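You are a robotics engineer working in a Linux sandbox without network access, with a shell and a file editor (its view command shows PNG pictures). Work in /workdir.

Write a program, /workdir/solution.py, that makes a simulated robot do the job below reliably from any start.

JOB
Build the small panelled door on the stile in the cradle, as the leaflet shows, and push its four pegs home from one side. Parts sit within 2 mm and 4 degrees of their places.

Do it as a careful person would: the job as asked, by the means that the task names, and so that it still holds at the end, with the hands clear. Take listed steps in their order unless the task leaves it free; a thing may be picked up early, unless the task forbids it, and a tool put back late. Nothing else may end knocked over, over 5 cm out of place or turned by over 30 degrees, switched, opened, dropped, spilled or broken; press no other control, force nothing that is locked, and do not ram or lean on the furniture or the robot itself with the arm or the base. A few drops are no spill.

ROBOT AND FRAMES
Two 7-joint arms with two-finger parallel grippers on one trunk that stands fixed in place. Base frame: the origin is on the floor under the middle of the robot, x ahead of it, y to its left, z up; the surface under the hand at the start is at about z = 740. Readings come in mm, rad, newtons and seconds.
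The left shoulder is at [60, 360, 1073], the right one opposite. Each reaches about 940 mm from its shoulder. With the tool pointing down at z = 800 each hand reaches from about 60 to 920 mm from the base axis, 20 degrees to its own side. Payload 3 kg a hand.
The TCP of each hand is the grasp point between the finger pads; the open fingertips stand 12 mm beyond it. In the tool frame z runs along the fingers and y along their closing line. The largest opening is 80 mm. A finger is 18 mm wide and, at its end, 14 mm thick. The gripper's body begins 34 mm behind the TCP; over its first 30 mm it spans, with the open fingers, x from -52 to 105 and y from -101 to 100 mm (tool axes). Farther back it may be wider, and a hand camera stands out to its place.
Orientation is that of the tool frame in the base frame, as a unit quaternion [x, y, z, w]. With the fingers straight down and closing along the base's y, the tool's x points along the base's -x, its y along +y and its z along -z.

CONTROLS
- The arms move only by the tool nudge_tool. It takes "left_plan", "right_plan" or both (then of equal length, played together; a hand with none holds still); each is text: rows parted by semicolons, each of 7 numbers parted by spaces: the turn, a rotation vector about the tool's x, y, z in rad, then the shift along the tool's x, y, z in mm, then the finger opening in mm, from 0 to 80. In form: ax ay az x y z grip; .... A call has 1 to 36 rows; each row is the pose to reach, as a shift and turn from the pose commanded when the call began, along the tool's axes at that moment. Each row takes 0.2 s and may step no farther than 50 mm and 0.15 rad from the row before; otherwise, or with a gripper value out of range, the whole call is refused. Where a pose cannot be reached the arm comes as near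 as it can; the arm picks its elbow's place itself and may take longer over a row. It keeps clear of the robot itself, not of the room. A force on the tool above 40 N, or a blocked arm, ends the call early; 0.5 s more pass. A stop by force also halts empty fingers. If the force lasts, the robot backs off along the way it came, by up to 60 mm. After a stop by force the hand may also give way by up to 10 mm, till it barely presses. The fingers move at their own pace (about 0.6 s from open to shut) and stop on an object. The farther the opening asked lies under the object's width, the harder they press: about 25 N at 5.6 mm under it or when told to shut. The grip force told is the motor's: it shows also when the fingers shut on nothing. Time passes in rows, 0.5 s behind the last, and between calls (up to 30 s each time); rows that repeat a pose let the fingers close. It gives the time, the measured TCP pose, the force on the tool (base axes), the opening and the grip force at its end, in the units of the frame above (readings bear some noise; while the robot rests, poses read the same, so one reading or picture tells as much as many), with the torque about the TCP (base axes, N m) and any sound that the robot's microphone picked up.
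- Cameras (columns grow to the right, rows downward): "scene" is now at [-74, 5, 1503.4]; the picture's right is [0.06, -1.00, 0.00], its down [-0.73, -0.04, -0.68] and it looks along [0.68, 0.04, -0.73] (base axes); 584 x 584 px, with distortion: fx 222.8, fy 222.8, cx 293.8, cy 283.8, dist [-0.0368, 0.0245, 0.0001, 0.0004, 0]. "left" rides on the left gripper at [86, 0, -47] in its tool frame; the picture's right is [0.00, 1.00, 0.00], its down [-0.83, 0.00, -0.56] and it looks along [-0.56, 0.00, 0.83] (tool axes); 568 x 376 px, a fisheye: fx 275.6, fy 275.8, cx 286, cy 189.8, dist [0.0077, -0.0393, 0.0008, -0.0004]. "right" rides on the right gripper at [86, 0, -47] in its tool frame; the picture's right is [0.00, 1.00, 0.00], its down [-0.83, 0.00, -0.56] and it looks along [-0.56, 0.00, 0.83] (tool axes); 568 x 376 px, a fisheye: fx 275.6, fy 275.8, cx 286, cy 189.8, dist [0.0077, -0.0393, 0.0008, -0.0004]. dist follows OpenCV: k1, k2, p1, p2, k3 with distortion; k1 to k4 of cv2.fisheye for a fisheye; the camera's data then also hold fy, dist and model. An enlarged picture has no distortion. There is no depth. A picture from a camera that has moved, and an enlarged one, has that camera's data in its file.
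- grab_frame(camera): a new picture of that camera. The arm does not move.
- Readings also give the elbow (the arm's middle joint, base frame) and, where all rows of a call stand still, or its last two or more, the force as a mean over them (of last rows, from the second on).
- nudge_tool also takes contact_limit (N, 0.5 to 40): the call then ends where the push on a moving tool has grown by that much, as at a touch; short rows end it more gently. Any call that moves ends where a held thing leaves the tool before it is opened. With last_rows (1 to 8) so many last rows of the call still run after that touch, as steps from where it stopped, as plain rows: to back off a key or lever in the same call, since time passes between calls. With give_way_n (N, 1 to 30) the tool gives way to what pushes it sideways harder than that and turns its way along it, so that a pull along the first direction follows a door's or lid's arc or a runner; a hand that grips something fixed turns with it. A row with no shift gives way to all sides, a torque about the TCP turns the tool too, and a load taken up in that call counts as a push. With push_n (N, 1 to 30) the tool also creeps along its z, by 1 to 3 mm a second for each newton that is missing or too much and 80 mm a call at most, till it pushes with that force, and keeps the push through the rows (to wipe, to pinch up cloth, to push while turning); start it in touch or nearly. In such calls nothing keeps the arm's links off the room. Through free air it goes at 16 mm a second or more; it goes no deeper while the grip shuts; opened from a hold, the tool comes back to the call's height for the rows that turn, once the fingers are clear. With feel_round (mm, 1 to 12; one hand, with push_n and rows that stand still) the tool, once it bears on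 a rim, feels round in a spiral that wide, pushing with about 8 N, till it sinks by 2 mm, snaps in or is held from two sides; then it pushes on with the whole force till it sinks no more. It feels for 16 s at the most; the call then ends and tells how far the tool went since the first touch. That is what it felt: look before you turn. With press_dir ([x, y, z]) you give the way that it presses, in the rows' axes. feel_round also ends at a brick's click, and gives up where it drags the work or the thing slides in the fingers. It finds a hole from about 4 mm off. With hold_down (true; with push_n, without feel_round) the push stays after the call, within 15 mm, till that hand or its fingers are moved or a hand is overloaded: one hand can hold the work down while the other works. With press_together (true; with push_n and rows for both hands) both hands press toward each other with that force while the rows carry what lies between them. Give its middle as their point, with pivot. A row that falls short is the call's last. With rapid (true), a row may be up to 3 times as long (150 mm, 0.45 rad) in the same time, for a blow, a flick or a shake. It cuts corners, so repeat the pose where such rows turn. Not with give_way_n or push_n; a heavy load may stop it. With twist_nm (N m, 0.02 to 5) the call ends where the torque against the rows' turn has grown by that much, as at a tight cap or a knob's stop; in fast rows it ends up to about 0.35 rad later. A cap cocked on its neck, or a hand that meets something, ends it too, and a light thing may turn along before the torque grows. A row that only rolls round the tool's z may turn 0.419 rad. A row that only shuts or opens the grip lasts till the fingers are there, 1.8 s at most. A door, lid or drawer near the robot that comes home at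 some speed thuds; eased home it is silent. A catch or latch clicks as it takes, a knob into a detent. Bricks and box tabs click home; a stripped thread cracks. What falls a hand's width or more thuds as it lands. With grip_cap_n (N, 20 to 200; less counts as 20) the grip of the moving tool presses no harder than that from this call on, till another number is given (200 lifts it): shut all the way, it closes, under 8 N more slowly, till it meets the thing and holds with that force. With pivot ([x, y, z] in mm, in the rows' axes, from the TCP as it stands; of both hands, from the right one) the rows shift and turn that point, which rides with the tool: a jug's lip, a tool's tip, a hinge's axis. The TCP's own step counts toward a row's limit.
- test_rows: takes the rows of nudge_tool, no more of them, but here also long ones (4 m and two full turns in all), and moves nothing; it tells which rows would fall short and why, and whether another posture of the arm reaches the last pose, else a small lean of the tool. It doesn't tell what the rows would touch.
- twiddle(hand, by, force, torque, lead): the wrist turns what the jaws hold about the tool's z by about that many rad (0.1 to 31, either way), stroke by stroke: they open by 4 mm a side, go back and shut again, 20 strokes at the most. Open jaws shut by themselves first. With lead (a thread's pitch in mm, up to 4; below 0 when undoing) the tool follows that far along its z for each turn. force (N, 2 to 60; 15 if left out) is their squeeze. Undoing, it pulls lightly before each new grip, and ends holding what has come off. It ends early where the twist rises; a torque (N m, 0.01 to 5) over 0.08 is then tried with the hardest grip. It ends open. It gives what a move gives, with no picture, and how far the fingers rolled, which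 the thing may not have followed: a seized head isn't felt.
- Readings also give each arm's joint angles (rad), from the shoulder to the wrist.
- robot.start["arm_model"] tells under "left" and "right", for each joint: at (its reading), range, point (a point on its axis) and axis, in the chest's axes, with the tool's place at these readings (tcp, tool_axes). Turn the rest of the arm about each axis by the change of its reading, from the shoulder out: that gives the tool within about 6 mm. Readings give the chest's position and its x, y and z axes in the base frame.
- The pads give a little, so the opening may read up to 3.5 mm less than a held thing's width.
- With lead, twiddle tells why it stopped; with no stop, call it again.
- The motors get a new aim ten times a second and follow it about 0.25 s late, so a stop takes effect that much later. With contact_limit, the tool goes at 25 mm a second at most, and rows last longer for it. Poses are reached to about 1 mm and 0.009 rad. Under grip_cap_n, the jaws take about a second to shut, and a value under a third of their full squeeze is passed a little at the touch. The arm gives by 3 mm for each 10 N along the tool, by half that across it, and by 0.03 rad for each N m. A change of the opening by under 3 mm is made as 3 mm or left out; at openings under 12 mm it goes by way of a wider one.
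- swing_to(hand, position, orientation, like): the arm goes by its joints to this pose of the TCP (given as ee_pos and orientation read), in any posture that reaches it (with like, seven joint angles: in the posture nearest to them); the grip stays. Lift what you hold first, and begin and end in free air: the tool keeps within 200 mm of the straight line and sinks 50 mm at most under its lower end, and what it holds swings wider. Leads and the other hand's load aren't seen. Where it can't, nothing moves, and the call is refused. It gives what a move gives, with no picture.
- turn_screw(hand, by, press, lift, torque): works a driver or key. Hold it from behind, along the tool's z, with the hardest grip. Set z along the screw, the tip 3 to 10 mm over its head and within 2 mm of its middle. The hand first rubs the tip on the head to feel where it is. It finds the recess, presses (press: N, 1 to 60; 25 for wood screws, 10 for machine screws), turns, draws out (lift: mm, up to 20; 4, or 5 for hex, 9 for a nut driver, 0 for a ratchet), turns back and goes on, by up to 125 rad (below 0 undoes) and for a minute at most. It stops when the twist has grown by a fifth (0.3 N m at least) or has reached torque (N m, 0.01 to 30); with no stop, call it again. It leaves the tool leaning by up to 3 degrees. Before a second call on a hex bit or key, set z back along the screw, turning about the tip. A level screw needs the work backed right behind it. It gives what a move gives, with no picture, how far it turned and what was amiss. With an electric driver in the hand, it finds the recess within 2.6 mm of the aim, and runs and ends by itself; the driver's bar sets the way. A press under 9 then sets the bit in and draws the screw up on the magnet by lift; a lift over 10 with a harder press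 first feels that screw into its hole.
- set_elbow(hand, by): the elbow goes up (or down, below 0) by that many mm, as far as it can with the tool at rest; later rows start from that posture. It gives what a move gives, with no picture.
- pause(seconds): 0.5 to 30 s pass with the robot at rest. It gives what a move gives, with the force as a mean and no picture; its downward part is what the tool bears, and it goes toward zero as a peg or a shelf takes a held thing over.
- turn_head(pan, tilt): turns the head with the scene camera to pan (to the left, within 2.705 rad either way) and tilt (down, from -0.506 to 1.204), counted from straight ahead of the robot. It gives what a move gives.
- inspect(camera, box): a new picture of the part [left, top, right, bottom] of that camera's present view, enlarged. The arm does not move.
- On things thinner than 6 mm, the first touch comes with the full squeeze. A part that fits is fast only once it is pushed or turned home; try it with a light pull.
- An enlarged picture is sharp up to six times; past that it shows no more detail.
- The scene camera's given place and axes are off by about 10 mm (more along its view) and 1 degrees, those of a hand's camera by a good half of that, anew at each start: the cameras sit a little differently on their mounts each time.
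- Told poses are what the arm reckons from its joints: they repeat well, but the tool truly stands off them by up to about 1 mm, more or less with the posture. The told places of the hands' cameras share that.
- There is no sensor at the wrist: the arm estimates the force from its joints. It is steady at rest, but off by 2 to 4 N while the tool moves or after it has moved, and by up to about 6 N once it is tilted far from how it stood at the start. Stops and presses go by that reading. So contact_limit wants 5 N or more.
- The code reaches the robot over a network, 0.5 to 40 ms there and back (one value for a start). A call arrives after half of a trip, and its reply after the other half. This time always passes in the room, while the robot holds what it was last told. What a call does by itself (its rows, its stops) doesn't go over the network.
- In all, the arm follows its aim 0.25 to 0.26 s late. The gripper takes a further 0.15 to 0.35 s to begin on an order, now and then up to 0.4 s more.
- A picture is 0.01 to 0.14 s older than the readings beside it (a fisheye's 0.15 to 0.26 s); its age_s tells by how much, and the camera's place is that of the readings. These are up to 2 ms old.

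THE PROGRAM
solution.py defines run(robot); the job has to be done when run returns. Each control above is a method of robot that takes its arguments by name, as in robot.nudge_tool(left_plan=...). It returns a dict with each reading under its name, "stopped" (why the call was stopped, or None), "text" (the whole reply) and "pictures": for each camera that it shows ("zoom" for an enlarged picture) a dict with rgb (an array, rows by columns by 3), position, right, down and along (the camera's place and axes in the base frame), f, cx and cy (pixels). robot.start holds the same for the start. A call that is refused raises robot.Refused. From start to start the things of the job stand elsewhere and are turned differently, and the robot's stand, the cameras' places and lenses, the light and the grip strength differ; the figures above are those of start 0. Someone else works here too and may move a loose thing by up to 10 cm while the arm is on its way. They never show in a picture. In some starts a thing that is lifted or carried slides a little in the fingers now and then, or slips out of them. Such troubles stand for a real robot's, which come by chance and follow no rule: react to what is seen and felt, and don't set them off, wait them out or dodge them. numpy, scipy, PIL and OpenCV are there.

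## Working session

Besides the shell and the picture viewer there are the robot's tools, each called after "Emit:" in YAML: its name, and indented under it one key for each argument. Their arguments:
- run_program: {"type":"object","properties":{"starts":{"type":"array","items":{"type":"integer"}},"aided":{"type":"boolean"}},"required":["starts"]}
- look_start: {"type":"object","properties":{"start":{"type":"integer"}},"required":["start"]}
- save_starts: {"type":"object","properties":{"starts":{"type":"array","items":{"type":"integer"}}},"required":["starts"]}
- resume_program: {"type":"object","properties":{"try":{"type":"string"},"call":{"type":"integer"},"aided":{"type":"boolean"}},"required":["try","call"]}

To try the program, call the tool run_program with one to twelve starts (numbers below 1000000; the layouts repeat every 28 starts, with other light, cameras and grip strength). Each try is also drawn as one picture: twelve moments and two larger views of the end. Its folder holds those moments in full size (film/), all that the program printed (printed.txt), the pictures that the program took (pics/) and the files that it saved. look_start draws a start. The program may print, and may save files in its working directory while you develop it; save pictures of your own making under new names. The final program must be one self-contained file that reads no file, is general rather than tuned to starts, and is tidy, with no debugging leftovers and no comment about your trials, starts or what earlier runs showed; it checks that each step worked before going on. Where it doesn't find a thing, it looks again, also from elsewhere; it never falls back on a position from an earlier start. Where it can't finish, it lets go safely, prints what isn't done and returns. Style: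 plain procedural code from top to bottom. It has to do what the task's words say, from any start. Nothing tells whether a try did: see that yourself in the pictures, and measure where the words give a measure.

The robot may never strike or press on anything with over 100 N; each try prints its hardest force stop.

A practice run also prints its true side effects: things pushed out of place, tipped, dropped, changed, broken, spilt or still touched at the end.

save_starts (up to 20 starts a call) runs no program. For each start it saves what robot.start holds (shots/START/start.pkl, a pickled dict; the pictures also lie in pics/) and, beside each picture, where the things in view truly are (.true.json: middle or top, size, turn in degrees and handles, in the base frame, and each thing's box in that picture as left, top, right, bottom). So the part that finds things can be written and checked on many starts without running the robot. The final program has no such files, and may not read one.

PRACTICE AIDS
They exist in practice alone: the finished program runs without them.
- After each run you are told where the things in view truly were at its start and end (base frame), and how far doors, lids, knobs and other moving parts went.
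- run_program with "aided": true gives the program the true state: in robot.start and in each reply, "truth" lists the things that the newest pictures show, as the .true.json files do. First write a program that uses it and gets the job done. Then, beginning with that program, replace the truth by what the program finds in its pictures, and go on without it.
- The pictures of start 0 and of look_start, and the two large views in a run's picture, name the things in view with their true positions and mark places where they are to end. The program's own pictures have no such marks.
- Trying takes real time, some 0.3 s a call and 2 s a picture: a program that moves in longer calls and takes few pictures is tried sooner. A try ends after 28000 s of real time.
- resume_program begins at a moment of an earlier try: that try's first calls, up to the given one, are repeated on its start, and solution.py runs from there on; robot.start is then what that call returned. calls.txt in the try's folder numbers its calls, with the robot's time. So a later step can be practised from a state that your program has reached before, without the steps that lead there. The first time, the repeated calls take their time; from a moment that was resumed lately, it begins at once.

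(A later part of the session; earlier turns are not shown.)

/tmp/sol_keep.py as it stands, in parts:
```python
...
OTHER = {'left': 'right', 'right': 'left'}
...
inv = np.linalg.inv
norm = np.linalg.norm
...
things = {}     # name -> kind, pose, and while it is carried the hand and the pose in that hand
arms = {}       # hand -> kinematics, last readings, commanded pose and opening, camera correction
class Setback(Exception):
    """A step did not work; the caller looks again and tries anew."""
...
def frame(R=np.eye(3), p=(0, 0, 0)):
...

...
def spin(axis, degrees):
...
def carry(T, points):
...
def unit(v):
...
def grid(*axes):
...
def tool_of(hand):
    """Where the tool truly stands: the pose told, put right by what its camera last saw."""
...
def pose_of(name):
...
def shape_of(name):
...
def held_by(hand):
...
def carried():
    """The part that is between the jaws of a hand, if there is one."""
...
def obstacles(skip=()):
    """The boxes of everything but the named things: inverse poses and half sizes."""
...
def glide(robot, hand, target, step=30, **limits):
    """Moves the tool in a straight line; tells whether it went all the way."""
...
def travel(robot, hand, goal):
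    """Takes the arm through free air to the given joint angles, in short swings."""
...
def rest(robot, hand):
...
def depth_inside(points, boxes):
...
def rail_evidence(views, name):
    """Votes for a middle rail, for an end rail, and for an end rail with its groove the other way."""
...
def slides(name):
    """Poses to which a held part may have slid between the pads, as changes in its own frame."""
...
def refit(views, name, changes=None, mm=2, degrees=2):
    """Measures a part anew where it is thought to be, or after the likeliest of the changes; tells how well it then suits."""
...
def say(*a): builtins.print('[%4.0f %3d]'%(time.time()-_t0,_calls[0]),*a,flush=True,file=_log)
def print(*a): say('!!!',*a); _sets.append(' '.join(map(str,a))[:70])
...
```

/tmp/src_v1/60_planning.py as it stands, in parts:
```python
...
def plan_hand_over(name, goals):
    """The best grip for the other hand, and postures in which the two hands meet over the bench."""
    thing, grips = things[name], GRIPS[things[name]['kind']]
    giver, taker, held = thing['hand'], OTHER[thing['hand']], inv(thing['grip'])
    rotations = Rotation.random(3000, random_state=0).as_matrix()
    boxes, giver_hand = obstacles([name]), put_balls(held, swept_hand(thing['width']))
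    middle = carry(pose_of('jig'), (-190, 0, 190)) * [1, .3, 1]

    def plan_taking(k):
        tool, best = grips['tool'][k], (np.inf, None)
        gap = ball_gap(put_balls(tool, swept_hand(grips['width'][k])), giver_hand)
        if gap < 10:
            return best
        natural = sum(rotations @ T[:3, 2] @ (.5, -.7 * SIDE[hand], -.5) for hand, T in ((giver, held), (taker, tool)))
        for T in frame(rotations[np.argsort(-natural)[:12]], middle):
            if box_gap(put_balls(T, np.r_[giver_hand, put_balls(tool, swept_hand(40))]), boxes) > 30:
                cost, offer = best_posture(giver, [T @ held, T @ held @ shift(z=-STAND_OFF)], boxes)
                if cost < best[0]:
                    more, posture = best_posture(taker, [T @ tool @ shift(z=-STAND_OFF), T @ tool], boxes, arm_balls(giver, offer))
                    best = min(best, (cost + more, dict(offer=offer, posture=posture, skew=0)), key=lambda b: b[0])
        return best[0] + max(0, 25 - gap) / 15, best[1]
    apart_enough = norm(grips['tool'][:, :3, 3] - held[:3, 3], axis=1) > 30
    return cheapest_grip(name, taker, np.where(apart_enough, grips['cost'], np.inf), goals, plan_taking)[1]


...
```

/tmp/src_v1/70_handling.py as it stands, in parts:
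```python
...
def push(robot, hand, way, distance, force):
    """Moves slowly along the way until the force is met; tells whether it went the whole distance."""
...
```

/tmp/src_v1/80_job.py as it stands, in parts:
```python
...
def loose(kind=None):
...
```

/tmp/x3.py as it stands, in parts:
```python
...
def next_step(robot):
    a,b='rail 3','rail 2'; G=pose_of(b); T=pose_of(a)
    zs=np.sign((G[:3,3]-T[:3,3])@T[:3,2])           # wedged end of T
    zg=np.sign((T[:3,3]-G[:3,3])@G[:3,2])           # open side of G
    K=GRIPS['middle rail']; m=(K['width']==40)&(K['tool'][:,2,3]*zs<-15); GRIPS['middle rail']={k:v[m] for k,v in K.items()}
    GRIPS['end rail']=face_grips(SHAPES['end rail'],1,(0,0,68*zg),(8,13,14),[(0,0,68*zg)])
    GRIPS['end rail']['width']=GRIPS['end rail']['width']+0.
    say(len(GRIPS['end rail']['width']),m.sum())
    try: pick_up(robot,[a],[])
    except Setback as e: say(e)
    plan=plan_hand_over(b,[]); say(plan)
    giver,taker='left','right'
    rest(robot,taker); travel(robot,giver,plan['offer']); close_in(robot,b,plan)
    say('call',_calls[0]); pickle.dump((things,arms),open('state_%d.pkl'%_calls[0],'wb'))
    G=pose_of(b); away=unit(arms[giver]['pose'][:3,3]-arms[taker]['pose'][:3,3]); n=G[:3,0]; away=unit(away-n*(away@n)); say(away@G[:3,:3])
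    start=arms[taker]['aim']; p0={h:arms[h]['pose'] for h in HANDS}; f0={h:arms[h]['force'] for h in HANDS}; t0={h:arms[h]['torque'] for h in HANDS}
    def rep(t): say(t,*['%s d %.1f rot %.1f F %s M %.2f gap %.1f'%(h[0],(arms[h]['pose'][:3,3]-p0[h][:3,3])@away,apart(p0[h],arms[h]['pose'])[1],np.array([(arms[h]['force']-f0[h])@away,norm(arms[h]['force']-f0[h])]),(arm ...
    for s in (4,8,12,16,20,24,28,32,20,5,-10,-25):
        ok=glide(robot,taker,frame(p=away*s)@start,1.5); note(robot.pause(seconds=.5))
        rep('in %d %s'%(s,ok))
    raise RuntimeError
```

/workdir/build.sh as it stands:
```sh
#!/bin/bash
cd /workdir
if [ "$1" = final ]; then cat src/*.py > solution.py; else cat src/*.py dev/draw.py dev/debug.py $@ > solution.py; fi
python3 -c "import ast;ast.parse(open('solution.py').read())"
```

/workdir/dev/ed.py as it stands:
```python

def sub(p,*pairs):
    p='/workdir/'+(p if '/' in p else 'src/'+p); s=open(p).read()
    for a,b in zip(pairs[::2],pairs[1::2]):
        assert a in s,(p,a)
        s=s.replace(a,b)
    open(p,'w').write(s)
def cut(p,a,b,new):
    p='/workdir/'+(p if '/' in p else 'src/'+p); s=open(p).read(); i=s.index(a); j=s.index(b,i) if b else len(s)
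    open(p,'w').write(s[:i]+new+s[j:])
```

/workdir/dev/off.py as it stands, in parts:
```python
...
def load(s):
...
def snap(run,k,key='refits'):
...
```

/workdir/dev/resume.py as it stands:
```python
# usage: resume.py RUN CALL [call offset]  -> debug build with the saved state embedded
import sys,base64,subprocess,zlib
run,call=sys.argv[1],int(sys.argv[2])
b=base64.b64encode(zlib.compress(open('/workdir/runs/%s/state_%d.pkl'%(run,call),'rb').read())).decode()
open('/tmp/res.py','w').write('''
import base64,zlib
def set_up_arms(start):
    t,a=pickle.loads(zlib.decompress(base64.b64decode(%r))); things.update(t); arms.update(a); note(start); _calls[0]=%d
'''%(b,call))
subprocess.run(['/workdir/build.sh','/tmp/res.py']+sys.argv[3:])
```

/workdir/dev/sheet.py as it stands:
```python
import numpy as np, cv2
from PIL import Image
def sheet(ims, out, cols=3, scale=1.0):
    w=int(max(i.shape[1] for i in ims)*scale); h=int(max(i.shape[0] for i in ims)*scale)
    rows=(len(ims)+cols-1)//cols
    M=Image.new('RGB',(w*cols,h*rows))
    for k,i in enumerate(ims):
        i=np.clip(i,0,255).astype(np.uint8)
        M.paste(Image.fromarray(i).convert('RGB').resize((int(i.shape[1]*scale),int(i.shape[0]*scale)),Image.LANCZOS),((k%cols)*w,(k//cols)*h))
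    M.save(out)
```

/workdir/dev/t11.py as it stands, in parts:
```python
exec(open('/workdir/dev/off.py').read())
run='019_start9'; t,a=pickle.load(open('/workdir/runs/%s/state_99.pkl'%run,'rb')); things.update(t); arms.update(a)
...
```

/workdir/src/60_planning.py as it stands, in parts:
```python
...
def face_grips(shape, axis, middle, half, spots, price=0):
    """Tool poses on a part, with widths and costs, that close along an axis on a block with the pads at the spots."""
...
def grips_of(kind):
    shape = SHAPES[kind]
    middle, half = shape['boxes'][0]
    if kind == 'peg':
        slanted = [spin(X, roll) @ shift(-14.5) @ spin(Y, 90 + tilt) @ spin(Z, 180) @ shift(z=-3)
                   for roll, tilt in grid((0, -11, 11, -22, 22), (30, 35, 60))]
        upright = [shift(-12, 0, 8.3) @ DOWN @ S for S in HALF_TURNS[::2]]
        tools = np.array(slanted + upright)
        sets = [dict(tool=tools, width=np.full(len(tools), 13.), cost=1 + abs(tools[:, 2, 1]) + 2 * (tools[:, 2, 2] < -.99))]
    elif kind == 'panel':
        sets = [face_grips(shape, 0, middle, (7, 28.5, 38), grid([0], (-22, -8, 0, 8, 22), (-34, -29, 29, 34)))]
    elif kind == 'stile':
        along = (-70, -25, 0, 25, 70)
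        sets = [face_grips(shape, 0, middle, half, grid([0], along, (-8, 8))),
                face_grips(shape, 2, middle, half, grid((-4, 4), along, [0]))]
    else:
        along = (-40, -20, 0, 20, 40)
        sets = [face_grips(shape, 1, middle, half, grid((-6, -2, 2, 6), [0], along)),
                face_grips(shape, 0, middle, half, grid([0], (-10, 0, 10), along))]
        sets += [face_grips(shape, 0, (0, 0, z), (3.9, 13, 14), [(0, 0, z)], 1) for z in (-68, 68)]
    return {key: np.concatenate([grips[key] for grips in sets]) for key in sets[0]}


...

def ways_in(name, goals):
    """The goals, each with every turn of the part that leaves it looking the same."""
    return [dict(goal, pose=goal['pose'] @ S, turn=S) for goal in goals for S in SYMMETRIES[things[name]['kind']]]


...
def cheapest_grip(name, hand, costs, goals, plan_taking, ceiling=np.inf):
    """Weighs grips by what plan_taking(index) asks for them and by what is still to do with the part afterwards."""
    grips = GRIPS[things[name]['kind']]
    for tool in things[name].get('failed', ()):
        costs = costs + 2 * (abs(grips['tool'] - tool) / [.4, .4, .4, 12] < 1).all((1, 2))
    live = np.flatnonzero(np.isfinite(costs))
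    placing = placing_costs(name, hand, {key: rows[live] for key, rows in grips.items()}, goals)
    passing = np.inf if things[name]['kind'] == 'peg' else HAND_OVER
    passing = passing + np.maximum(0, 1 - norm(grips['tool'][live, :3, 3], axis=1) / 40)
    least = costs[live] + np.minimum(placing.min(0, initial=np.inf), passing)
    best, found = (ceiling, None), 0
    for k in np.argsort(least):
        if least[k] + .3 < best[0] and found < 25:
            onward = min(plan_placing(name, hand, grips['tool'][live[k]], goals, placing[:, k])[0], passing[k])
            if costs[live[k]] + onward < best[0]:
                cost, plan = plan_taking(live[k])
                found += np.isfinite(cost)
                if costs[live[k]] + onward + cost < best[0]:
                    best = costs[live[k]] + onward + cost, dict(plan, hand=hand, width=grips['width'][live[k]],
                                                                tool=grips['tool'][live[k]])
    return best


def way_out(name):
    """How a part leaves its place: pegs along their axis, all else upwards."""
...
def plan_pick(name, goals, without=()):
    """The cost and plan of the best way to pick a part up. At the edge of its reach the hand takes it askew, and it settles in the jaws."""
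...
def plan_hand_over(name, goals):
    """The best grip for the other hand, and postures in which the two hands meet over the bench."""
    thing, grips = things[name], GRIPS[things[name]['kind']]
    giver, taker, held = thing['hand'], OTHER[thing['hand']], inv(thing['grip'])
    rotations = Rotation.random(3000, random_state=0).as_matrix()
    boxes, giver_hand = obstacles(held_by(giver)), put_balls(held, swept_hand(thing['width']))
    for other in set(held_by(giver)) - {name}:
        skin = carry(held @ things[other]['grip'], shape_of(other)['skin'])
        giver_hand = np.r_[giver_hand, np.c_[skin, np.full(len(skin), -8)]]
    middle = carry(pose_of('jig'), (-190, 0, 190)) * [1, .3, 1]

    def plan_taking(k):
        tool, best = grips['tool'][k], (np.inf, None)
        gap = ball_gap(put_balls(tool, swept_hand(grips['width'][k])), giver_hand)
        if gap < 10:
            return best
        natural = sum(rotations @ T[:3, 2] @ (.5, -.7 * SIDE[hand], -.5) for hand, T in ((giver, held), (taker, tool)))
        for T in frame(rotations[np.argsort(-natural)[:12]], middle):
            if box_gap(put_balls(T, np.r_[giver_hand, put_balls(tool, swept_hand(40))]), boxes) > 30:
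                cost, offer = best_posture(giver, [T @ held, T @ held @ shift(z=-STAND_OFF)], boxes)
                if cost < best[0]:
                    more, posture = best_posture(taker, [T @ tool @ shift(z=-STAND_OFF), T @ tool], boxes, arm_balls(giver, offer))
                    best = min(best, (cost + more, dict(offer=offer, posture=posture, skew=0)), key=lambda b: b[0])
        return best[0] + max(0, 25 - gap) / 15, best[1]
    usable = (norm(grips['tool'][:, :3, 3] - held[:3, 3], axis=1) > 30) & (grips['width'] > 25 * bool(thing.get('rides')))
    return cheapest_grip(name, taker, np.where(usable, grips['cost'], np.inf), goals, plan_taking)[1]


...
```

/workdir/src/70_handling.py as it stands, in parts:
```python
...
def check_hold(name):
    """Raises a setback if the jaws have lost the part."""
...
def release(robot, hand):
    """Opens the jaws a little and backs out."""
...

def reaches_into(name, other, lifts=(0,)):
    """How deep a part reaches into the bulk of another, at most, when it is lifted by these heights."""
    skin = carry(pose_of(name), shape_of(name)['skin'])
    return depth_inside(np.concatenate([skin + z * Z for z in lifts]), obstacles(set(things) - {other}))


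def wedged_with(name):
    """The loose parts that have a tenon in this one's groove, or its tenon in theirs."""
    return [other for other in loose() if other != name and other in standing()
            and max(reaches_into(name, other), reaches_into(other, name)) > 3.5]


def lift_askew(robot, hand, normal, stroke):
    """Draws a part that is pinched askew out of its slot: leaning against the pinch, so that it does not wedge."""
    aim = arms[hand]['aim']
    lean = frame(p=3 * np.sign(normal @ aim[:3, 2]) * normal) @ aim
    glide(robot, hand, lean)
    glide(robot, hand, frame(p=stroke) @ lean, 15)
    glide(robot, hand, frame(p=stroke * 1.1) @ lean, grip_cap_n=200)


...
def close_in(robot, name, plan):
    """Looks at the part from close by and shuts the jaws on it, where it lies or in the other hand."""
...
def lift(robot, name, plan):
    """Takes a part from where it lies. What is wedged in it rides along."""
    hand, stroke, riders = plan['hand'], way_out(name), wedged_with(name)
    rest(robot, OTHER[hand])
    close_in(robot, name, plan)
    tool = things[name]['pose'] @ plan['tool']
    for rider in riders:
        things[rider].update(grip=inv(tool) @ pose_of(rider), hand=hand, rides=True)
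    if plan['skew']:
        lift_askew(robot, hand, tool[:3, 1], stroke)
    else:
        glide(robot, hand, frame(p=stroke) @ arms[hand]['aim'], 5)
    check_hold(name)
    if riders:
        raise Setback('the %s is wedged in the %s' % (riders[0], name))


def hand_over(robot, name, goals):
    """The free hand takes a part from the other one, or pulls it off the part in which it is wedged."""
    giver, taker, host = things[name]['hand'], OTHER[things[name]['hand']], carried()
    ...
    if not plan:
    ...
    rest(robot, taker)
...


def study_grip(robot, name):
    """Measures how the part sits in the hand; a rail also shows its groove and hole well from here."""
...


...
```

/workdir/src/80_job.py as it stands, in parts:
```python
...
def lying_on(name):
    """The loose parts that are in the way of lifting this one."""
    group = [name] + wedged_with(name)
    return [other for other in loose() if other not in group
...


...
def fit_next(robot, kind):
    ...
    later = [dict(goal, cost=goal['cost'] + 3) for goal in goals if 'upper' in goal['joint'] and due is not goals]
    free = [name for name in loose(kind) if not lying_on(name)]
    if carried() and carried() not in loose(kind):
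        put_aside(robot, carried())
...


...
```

Emit:
resume_program:
  try: "020_start9"
  call: 70

```text
start 9: the program ran to its end; ended at 50 s after 0 calls; force stops 0; side effects: none; picture: runs/030_start9/film.png
truly, at the start (base frame, mm): end rail middle [844.0, 324.0, 763.0], turned -166.0 degrees; end rail middle [753.0, 423.0, 759.0], turned 102.0 degrees; middle rail middle [793.0, 262.0, 763.0], turned -17.0 degrees; raised panel middle [820.0, -310.0, 812.0], turned -90.0 degrees; raised panel middle [895.0, -310.0, 812.0], turned -90.0 degrees; grooved stile middle [672.0, -10.0, 772.0], turned -90.0 degrees; door peg middle [723.0, -255.0, 792.0], turned -90.0 degrees; door peg middle [723.0, -295.0, 792.0], turned -90.0 degrees; door peg middle [723.0, -335.0, 792.0], turned -90.0 degrees; door peg middle [723.0, -375.0, 792.0], turned -90.0 degrees; grooved stile middle [790.0, -20.0, 796.0], turned -90.0 degrees; door jig board middle [790.0, -20.0, 772.0], turned -90.0 degrees
truly, at the end (base frame, mm): end rail middle [844.0, 324.0, 763.0], turned -166.0 degrees; end rail middle [753.0, 423.0, 759.0], turned 102.0 degrees; middle rail middle [793.0, 262.0, 763.0], turned -17.0 degrees; raised panel middle [820.0, -310.0, 812.0], turned -90.0 degrees; raised panel middle [895.0, -310.0, 812.0], turned -90.0 degrees; grooved stile middle [672.0, -10.0, 772.0], turned -90.0 degrees; door peg middle [723.0, -255.0, 792.0], turned -90.0 degrees; door peg middle [723.0, -295.0, 792.0], turned -90.0 degrees; door peg middle [723.0, -335.0, 792.0], turned -90.0 degrees; door peg middle [723.0, -375.0, 792.0], turned -90.0 degrees; grooved stile middle [790.0, -20.0, 796.0], turned -90.0 degrees; door leaflet middle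 [1078.0, 210.0, 873.0], turned -90.0 degrees
fitted 0 proud [] ["'])\n                         ~~~~~^^^^^^^^\nKeyError: 'hand'\n"] 1
```

```bash
cd /workdir && cut -c11-170 runs/030_start9/log.txt | head -32
```

```text
 32 180
 Traceback (most recent call last):
lution.py", line 1909, in run
run(Spy(robot))
~~~^^^^^^^^^^^^
lution.py", line 1830, in run
 next_step(robot):
 ~~~~~~~~~^^^^^^^
lution.py", line 1933, in next_step
lan_hand_over(b,[]); say(plan)
lution.py", line 1169, in plan_hand_over
 taker, held = thing['hand'], OTHER[thing['hand']], inv(thing['grip'])
               ~~~~~^^^^^^^^
'hand'

 end; robot time 0
```

```bash
cd /workdir && sed -i "s/pick_up(robot,\[a\],\[\])/pick_up(robot,[b],[])/; s/plan_hand_over(b,\[\])/plan_hand_over(a,[])/; s/close_in(robot,b,plan)/close_in(robot,a,plan)/; s/zs<-15/zs<-30/" /tmp/x3.py && python3 dev/resume.py 020_start9 70 /tmp/x3.py
```

```text
(no output)
```

Emit:
resume_program:
  try: "020_start9"
  call: 70

```text
start 9: the program ran to its end; ended at 50 s after 0 calls; force stops 0; side effects: none; picture: runs/031_start9/film.png
truly, at the start (base frame, mm): end rail middle [844.0, 324.0, 763.0], turned -166.0 degrees; end rail middle [753.0, 423.0, 759.0], turned 102.0 degrees; middle rail middle [793.0, 262.0, 763.0], turned -17.0 degrees; raised panel middle [820.0, -310.0, 812.0], turned -90.0 degrees; raised panel middle [895.0, -310.0, 812.0], turned -90.0 degrees; grooved stile middle [672.0, -10.0, 772.0], turned -90.0 degrees; door peg middle [723.0, -255.0, 792.0], turned -90.0 degrees; door peg middle [723.0, -295.0, 792.0], turned -90.0 degrees; door peg middle [723.0, -335.0, 792.0], turned -90.0 degrees; door peg middle [723.0, -375.0, 792.0], turned -90.0 degrees; grooved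 stile middle [790.0, -20.0, 796.0], turned -90.0 degrees; door jig board middle [790.0, -20.0, 772.0], turned -90.0 degrees
truly, at the end (base frame, mm): end rail middle [844.0, 324.0, 763.0], turned -166.0 degrees; end rail middle [753.0, 423.0, 759.0], turned 102.0 degrees; middle rail middle [793.0, 262.0, 763.0], turned -17.0 degrees; raised panel middle [820.0, -310.0, 812.0], turned -90.0 degrees; raised panel middle [895.0, -310.0, 812.0], turned -90.0 degrees; grooved stile middle [672.0, -10.0, 772.0], turned -90.0 degrees; door peg middle [723.0, -255.0, 792.0], turned -90.0 degrees; door peg middle [723.0, -295.0, 792.0], turned -90.0 degrees; door peg middle [723.0, -335.0, 792.0], turned -90.0 degrees; door peg middle [723.0, -375.0, 792.0], turned -90.0 degrees; grooved stile middle [790.0, -20.0, 796.0], turned -90.0 degrees; door leaflet middle [1078.0, 210.0, 873.0], turned -90.0 degrees
fitted 0 proud [] ["'])\n                         ~~~~~^^^^^^^^\nKeyError: 'hand'\n"] 1
```

```bash
cd /workdir && cut -c11-170 runs/031_start9/log.txt | head -32
```

```text
 32 94
 Traceback (most recent call last):
lution.py", line 1909, in run
run(Spy(robot))
~~~^^^^^^^^^^^^
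lution.py", line 1830, in run
 next_step(robot):
 ~~~~~~~~~^^^^^^^
lution.py", line 1933, in next_step
lan_hand_over(a,[]); say(plan)
lution.py", line 1169, in plan_hand_over
 taker, held = thing['hand'], OTHER[thing['hand']], inv(thing['grip'])
               ~~~~~^^^^^^^^
'hand'

 end; robot time 0
```

```bash
cd /workdir && sed -i "s/(8,13,14),\[(0,0,68\*zg)\])/(12,13,14),[(x,0,68*zg) for x in (-3,3)])/" /tmp/x3.py && cat > /tmp/c.py <<'E'
exec(open('/workdir/dev/off.py').read())
t,a=pickle.load(open('/workdir/runs/020_start9/state_70.pkl','rb')); things.update(t); arms.update(a)
s=open('/tmp/x3.py').read(); body=s[s.index("    a,b="):s.index("    say(len")]
import textwrap; exec(textwrap.dedent(body))
c,p=plan_pick(b,[]); print(c,p)
tool=G@p['tool']; things[b].update(hand='left',grip=inv(p['tool']),width=26); things[a].update(grip=inv(tool)@T,hand='left',rides=True,width=26)
print(plan_hand_over(a,[]))
E
python3 /tmp/c.py
```

```text
5.947138703435577 {'posture': array([-0.12,  1.11,  0.31,  0.99, -0.03,  0.99, -1.3 ]), 'skew': 0, 'hand': 'left', 'width': np.float64(26.0), 'tool': array([[-0.26, -0.  , -0.97,  5.9 ],
       [ 0.  , -1.  ,  0.  ,  0.  ],
       [-0.97, -0.  ,  0.26, 67.22],
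       [ 0.  ,  0.  ,  0.  ,  1.  ]])}
{'offer': array([ 0.2 ,  0.61,  0.17,  2.1 ,  1.93,  1.2 , -0.48]), 'posture': array([ 0.16,  0.58, -0.  ,  1.98,  1.72,  1.39, -0.81]), 'skew': 0, 'hand': 'right', 'width': np.float64(40.0), 'tool': array([[ 0.,  0., -1.,  1.],
       [ 0., -1.,  0.,  0.],
       [-1., -0., -0., 40.],
       [ 0.,  0.,  0.,  1.]])}
```

```bash
cd /workdir && python3 dev/resume.py 020_start9 70 /tmp/x3.py
```

```text
(no output)
```

Emit:
resume_program:
  try: "020_start9"
  call: 70

```text
start 9: the program ran to its end; ended at 118 s after 50 calls; force stops 0; side effects: panel door rail0 is still touched; panel door mid is still touched; picture: runs/032_start9/film.png
truly, at the start (base frame, mm): end rail middle [844.0, 324.0, 763.0], turned -166.0 degrees; end rail middle [753.0, 423.0, 759.0], turned 102.0 degrees; middle rail middle [793.0, 262.0, 763.0], turned -17.0 degrees; raised panel middle [820.0, -310.0, 812.0], turned -90.0 degrees; raised panel middle [895.0, -310.0, 812.0], turned -90.0 degrees; grooved stile middle [672.0, -10.0, 772.0], turned -90.0 degrees; door peg middle [723.0, -255.0, 792.0], turned -90.0 degrees; door peg middle [723.0, -295.0, 792.0], turned -90.0 degrees; door peg middle [723.0, -335.0, 792.0], turned -90.0 degrees; door peg middle [723.0, -375.0, 792.0], turned -90.0 degrees; grooved stile middle [790.0, -20.0, 796.0], turned -90.0 degrees; door jig board middle [790.0, -20.0, 772.0], turned -90.0 degrees
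truly, at the end (base frame, mm): end rail middle [533.0, -2.0, 924.0], turned 0.0 degrees; end rail middle [753.0, 423.0, 759.0], turned 102.0 degrees; middle rail middle [617.0, -5.0, 941.0], turned -163.0 degrees; raised panel middle [820.0, -310.0, 812.0], turned -90.0 degrees; raised panel middle [895.0, -310.0, 812.0], turned -90.0 degrees; grooved stile middle [672.0, -10.0, 772.0], turned -90.0 degrees; grooved stile middle [790.0, -20.0, 796.0], turned -90.0 degrees; door jig board middle [790.0, -20.0, 772.0], turned -90.0 degrees
fitted 0 proud [] ['line 1943, in next_step\n    raise RuntimeError\nRuntimeError\n'] 1
```

```bash
cd /workdir && cut -c11-170 runs/032_start9/log.txt | grep -v "^ *\[" | head -32
```

```text
 64 94
 take rail 2 end rail left w 26.0 skew 0 tcp in part [ 5.9   0.   67.22] z [ 0.07 -0.25 -0.97] from None
  refit v1 rail 2 score 0.87 n [161] moved [-0.3 -0.1 -0.1  0.   0.6 -0.3] at [843.8 324.7 763.2] views [0.63] [0.3]
  gap left 25.8
 the rail 3 is wedged in the rail 2
 {'offer': array([ 0.22,  0.61,  0.15,  2.1 ,  1.95,  1.2 , -0.48]), 'posture': array([ 0.16,  0.58, -0.  ,  1.98,  1.72,  1.39, -0.81]), 'skew': 0, 'hand': 'ri
., -1.,  0.,  0.],
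., -0., -0., 40.],
.,  0.,  0.,  1.]])}
 take rail 3 middle rail right w 40.0 skew 0 tcp in part [ 1.  0. 40.] z [ 0.06  1.   -0.07] from left
  refit v2 rail 3 score 0.82 n [195] moved [ 1.3  0.7  0.1 -1.3  0.5 -0.4] at [600.2  -6.5 929.8] views [0.72] [0.4] gap 25.8
  gap right 39.8
 call 96
 in 4 True l d 1.7 rot 0.3 F [3.95 4.46] M -0.19 gap 25.8 r d 2.1 rot 0.1 F [-3.08  3.35] M 0.01 gap 39.8
 in 8 True l d 3.2 rot 0.4 F [8.09 8.38] M -0.36 gap 25.8 r d 4.5 rot 0.1 F [-7.91  8.24] M 0.23 gap 39.8
 in 12 True l d 4.9 rot 0.5 F [10.7  10.74] M -0.36 gap 25.8 r d 6.9 rot 0.3 F [-9.5   9.55] M 0.20 gap 39.8
 in 16 True l d 6.3 rot 0.7 F [13.23 13.38] M -0.44 gap 25.8 r d 9.3 rot 0.4 F [-11.64  11.67] M 0.28 gap 39.8
 in 20 True l d 7.8 rot 0.8 F [16.45 16.59] M -0.53 gap 26.0 r d 11.8 rot 0.6 F [-15.54  15.58] M 0.40 gap 39.8
 in 24 True l d 9.1 rot 0.9 F [20.25 20.36] M -0.49 gap 26.3 r d 14.9 rot 0.7 F [-17.52  17.53] M 0.42 gap 39.8
 in 28 True l d 9.8 rot 0.9 F [21.06 21.11] M -0.41 gap 26.6 r d 17.3 rot 0.7 F [-17.86  17.87] M 0.35 gap 39.8
 in 32 True l d 10.8 rot 1.0 F [23.6  23.66] M -0.37 gap 27.4 r d 20.8 rot 0.7 F [-20.44  20.49] M 0.42 gap 39.8
 in 20 True l d 4.7 rot 0.7 F [12.44 12.52] M -0.43 gap 27.4 r d 15.2 rot 0.6 F [-8.13  9.19] M 0.50 gap 39.8
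 in 5 True l d 0.5 rot 0.4 F [4.34 4.69] M -0.30 gap 26.3 r d 3.7 rot 0.7 F [-1.43  3.71] M 0.35 gap 39.8
 in -10 True l d -2.9 rot 0.8 F [-3.69  4.6 ] M 0.44 gap 25.8 r d -7.8 rot 0.4 F [ 9.28 10.68] M -0.06 gap 39.8
 in -25 True l d -4.5 rot 1.2 F [-7.55  8.46] M 0.78 gap 27.2 r d -21.1 rot 0.8 F [11.7  13.07] M -0.40 gap 39.8
 Traceback (most recent call last):
lution.py", line 1909, in run
run(Spy(robot))
~~~^^^^^^^^^^^^
lution.py", line 1830, in run
 next_step(robot):
 ~~~~~~~~~^^^^^^^
```

```bash
cd /workdir && python3 - <<'E'
s=open('/tmp/x3.py').read()
i=s.index("    zs="); j=s.index("    G=pose_of(b); away=")
s=s[:i]+"    giver,taker='left','right'\n"+s[j:]
s=s.replace("(4,8,12,16,20,24,28,32,20,5,-10,-25)","(24,32,37,42,46,50,54,58,62,40,20,0,-20)")
open('/tmp/x4.py','w').write(s)
E
python3 dev/resume.py 032_start9 96 /tmp/x4.py
```

```text
(no output)
```

Emit:
resume_program:
  try: "032_start9"
  call: 96

```text
start 9: the program ran to its end; ended at 127 s after 26 calls; force stops 0; side effects: panel door rail0 is still touched; panel door mid is still touched; picture: runs/033_start9/film.png
truly, at the start (base frame, mm): end rail middle [844.0, 324.0, 763.0], turned -166.0 degrees; end rail middle [753.0, 423.0, 759.0], turned 102.0 degrees; middle rail middle [793.0, 262.0, 763.0], turned -17.0 degrees; raised panel middle [820.0, -310.0, 812.0], turned -90.0 degrees; raised panel middle [895.0, -310.0, 812.0], turned -90.0 degrees; grooved stile middle [672.0, -10.0, 772.0], turned -90.0 degrees; door peg middle [723.0, -255.0, 792.0], turned -90.0 degrees; door peg middle [723.0, -295.0, 792.0], turned -90.0 degrees; door peg middle [723.0, -335.0, 792.0], turned -90.0 degrees; door peg middle [723.0, -375.0, 792.0], turned -90.0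 degrees; grooved stile middle [790.0, -20.0, 796.0], turned -90.0 degrees; door jig board middle [790.0, -20.0, 772.0], turned -90.0 degrees
truly, at the end (base frame, mm): end rail middle [514.0, -1.0, 917.0], turned 2.0 degrees; end rail middle [753.0, 423.0, 759.0], turned 102.0 degrees; middle rail middle [616.0, -6.0, 943.0], turned -167.0 degrees; raised panel middle [820.0, -310.0, 812.0], turned -90.0 degrees; raised panel middle [895.0, -310.0, 812.0], turned -90.0 degrees; grooved stile middle [672.0, -10.0, 772.0], turned -90.0 degrees; grooved stile middle [790.0, -20.0, 796.0], turned -90.0 degrees; door jig board middle [790.0, -20.0, 772.0], turned -90.0 degrees
fitted 0 proud [] ['line 1932, in next_step\n    raise RuntimeError\nRuntimeError\n'] 1
```

```bash
cd /workdir && cut -c11-170 runs/033_start9/log.txt | grep -v "^ *\[" | head -20
```

```text
 in 24 True l d 9.9 rot 1.0 F [21.85 22.01] M -0.51 gap 26.0 r d 14.2 rot 0.7 F [-21.4   21.46] M 0.31 gap 39.8
 in 32 True l d 12.1 rot 1.0 F [25.63 25.7 ] M -0.40 gap 26.9 r d 19.6 rot 1.1 F [-25.06  25.08] M 0.26 gap 39.8
 in 37 True l d 13.2 rot 1.1 F [27.94 27.97] M -0.45 gap 27.4 r d 23.7 rot 0.9 F [-25.32  25.37] M 0.42 gap 39.8
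 in 42 True l d 13.9 rot 0.9 F [27.46 27.5 ] M -0.39 gap 28.3 r d 28.1 rot 1.0 F [-28.26  28.29] M 0.49 gap 39.8
 in 46 True l d 9.1 rot 0.8 F [19.11 19.82] M -0.65 gap 29.4 r d 36.5 rot 1.3 F [-19.48  20.72] M 0.84 gap 40.0
 in 50 True l d 11.1 rot 0.9 F [23.45 24.11] M -0.66 gap 29.4 r d 39.0 rot 1.4 F [-22.42  23.55] M 0.97 gap 40.0
 in 54 True l d 12.6 rot 1.0 F [26.06 26.65] M -0.71 gap 29.4 r d 41.2 rot 1.3 F [-25.44  26.14] M 0.98 gap 40.0
 in 58 True l d 14.2 rot 1.2 F [29.25 29.85] M -0.62 gap 29.4 r d 43.1 rot 1.4 F [-27.91  28.45] M 0.80 gap 40.3
 in 62 True l d 16.2 rot 1.2 F [33.19 33.56] M -0.73 gap 29.4 r d 45.7 rot 1.5 F [-30.99  31.54] M 0.85 gap 40.3
 in 40 True l d 5.8 rot 0.4 F [13.9  15.69] M -0.21 gap 29.1 r d 34.0 rot 0.9 F [-8.18 11.82] M 0.63 gap 40.6
 in 20 True l d 0.5 rot 0.6 F [3.85 4.59] M -0.29 gap 28.0 r d 20.0 rot 0.4 F [-0.91  4.24] M 0.24 gap 40.6
 in 0 True l d 0.0 rot 0.4 F [0.86 1.44] M -0.12 gap 25.8 r d -0.0 rot 0.2 F [1.94 2.3 ] M -0.01 gap 40.3
 in -20 True l d 0.0 rot 0.4 F [0.86 1.48] M -0.13 gap 25.8 r d -19.8 rot 0.2 F [3.12 3.7 ] M -0.06 gap 40.3
 Traceback (most recent call last):
lution.py", line 1909, in run
run(Spy(robot))
~~~^^^^^^^^^^^^
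lution.py", line 1830, in run
 next_step(robot):
 ~~~~~~~~~^^^^^^^
```

```bash
cd /workdir && python3 - <<'E'
exec(open('/workdir/dev/ed.py').read())
sub('60_planning.py',
'''        sets += [face_grips(shape, 0, (0, 0, z), (3.9, 13, 14), [(0, 0, z)], 1) for z in (-68, 68)]
''','''        for z in (-68, 68):
            sets += [face_grips(shape, 0, (0, 0, z), (3.9, 13, 14), [(0, 0, z)], 1),
                     face_grips(shape, 1, (0, 0, z), (12, 13, 14), grid((-3, 3), [0], [z]), 2)]
''',
'''def ways_in(''','''def reaches_into(name, other, lifts=(0,)):
    """How deep a part reaches into the bulk of another, at most, when it is lifted by these heights."""
    skin = carry(pose_of(name), shape_of(name)['skin'])
    return depth_inside(np.concatenate([skin + z * Z for z in lifts]), obstacles(set(things) - {other}))


def wedge_of(name):
    """If the part is one of two rails that stick together: the one with its tenon in the other's groove, and that other."""
    rails = [rail for rail in loose() if 'rail' in rail and not things[rail].get('lost')]
    return next((pair for pair in itertools.permutations(rails, 2) if name in pair and reaches_into(*pair) > 4.5), ())


def lever_of(wedge):
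    """The direction in which the first of two wedged rails stands out from the second."""
    A, B = (pose_of(name) for name in wedge)
    return A[:3, 2] * np.sign(A[:3, 2] @ (A - B)[:3, 3])


def ways_in(''',
'''    live = np.flatnonzero(np.isfinite(costs))
    placing''','''    if wedge_of(name):
        outer = grips['tool'][:, 2, 3] * np.sign(pose_of(name)[:3, 2] @ lever_of(wedge_of(name)))
        costs = costs + (68 - outer) / 7 + 8 * abs(grips['tool'][:, 0, 1])
    live = np.flatnonzero(np.isfinite(costs))
    placing''',
'''    usable = (norm(grips['tool'][:, :3, 3] - held[:3, 3], axis=1) > 30) & (grips['width'] > 25 * bool(thing.get('rides')))
    return cheapest_grip(name, taker, np.where(usable, grips['cost'], np.inf), goals, plan_taking)[1]''',
'''    apart_enough = norm(grips['tool'][:, :3, 3] - held[:3, 3], axis=1) > 30
    return cheapest_grip(name, taker, np.where(apart_enough, grips['cost'], np.inf), goals, plan_taking)[1]''')
cut('70_handling.py','def reaches_into','def lift_askew','')
sub('70_handling.py',"plan['hand'], way_out(name), wedged_with(name)","plan['hand'], way_out(name), set(wedge_of(name)) - {name}",
"raise Setback('the %s is wedged in the %s' % (riders[0], name))","raise Setback('the %s sticks to another rail' % name)")
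cut('70_handling.py','def hand_over','def study_grip','''def lever_apart(robot, name, wedge):
    """With each of two wedged rails in a hand: folds them together till a shoulder levers the tenon out."""
    hand, host = things[name]['hand'], wedge[wedge[0] == name]
    arm, lever = arms[hand], lever_of(wedge)
    own, other = (pose_of(rail)[:3, 2] * np.sign(pose_of(rail)[:3, 2] @ lever) for rail in (name, host))
    hinge = frame(p=pose_of(wedge[0])[:3, 3] - 77 * lever)
    folded = hinge @ spin(unit(np.cross(own, other)), max(0, np.degrees(np.arccos(own @ other)) - 32)) @ inv(hinge) @ arm['aim']
    glide(robot, hand, folded, 2)
    way, unloaded, peak = unit((arms[OTHER[hand]]['pose'] - folded)[:3, 3]), arm['force'], 0
    for distance in range(4, 80, 4):
        glide(robot, hand, frame(p=way * distance) @ folded, 1.5)
        peak = max(peak, norm(arm['force'] - unloaded))
        if peak > 33 or norm(arm['force'] - unloaded) < peak - 6:
            break
    glide(robot, hand, folded, 3)
    if not push(robot, hand, -way, 35, 9):
        release(robot, hand)
        things[name].update(grip=inv(tool_of(OTHER[hand])) @ pose_of(name), hand=OTHER[hand], rides=True)
        raise Setback('the rails would not come apart')


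def hand_over(robot, name, goals):
    """The free hand takes a part from the other one, or takes it off the rail that it sticks to."""
    giver, taker, wedge = things[name]['hand'], OTHER[things[name]['hand']], wedge_of(name)
    plan = not held_by(taker) and plan_hand_over(name, goals)
    if not plan:
        things[carried()]['awkward'] = True
        raise Setback('there is no way to pass on the %s' % name)
    rest(robot, taker)
    travel(robot, giver, plan['offer'])
    close_in(robot, name, plan)
    if held_by(giver):
        lever_apart(robot, name, wedge or (name, *held_by(giver)))
    else:
        release(robot, giver)
    rest(robot, giver)
    check_hold(name)


''')
sub('80_job.py',"group = [name] + wedged_with(name)","group = wedge_of(name) or [name]",
"    free = [name for name in loose(kind) if not lying_on(name)]\n","    free = [part for name in loose(kind) if not lying_on(name) for part in wedge_of(name) or [name]]\n")
E
cat > /tmp/d.py <<'E'
exec(open('/workdir/dev/off.py').read())
for run in sys.argv[1:]:
    R=pickle.load(open('/workdir/runs/%s/refits.pkl'%run,'rb')); out=[]; seen=set()
    for k,r in enumerate(R):
        n=r['name']
        if 'rail' in n and len(r['views'])==2 and r['things'][n].get('hand') and n not in seen:
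            seen.add(n); r,V=snap(run,k); s=refit(V,n,slides(n)); e=[rail_evidence([v],n) for v in V]
            out.append('%s %.2f %s'%(things[n]['kind'][:3],s,' '.join(str(np.int32(x-x[0 if 'mid' in things[n]['kind'] else 1])) for x in e)))
    print(run,' | '.join(out),flush=True)
E
(python3 /tmp/d.py 020_start13 020_start34 020_start35 020_start28 & python3 /tmp/d.py 021_start9 020_start29 020_start30 020_start31; wait)
```

```text
021_start9 mid 0.58 [ 0 -8 -8] [  0 -28  -8] | end 0.57 [-6  0 -7] [-39   0 -44] | end 0.46 [0 0 4] [ 0  0 43]
020_start13 mid 0.71 [ 0 -8 -6] [  0 -51  -7] | end 0.73 [-4  0 -5] [-47   0 -43] | end 0.75 [-6  0 -5] [ -6   0 -50]
020_start34 mid 0.69 [0 0 0] [  0 -25  -1] | end 0.77 [-10   0  -9] [ -6   0 -49] | end 0.81 [-1  0  0] [ -8   0 -37]
020_start29 mid 0.76 [  0 -10  -8] [  0 -41  -2] | end 0.77 [-5  0 -6] [-41   0 -40] | end 0.77 [-5  0 -5] [ -6   0 -49]
020_start30 mid 0.81 [ 0 -9 -9] [  0 -61  -8] | end 0.81 [-5  0 -6] [-42   0 -34] | end 0.80 [-5  0 -4] [ -6   0 -49]
020_start35 mid 0.80 [ 0 -8 -7] [  0 -56  -7] | end 0.72 [-4  0 -7] [-39   0 -36] | end 0.77 [-4  0 -2] [ -8   0 -28]
020_start31 mid 0.77 [ 0 -9 -8] [  0 -34  -1] | end 0.78 [-4  0 -8] [-52   0 -46] | end 0.74 [0 0 0] [-40   0 -42]
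020_start28 mid 0.76 [ 0 -8 -7] [  0 -41  -6] | end 0.74 [-2  0 -7] [-54   0 -48] | end 0.82 [-5  0 -8] [ -6   0 -45]
```

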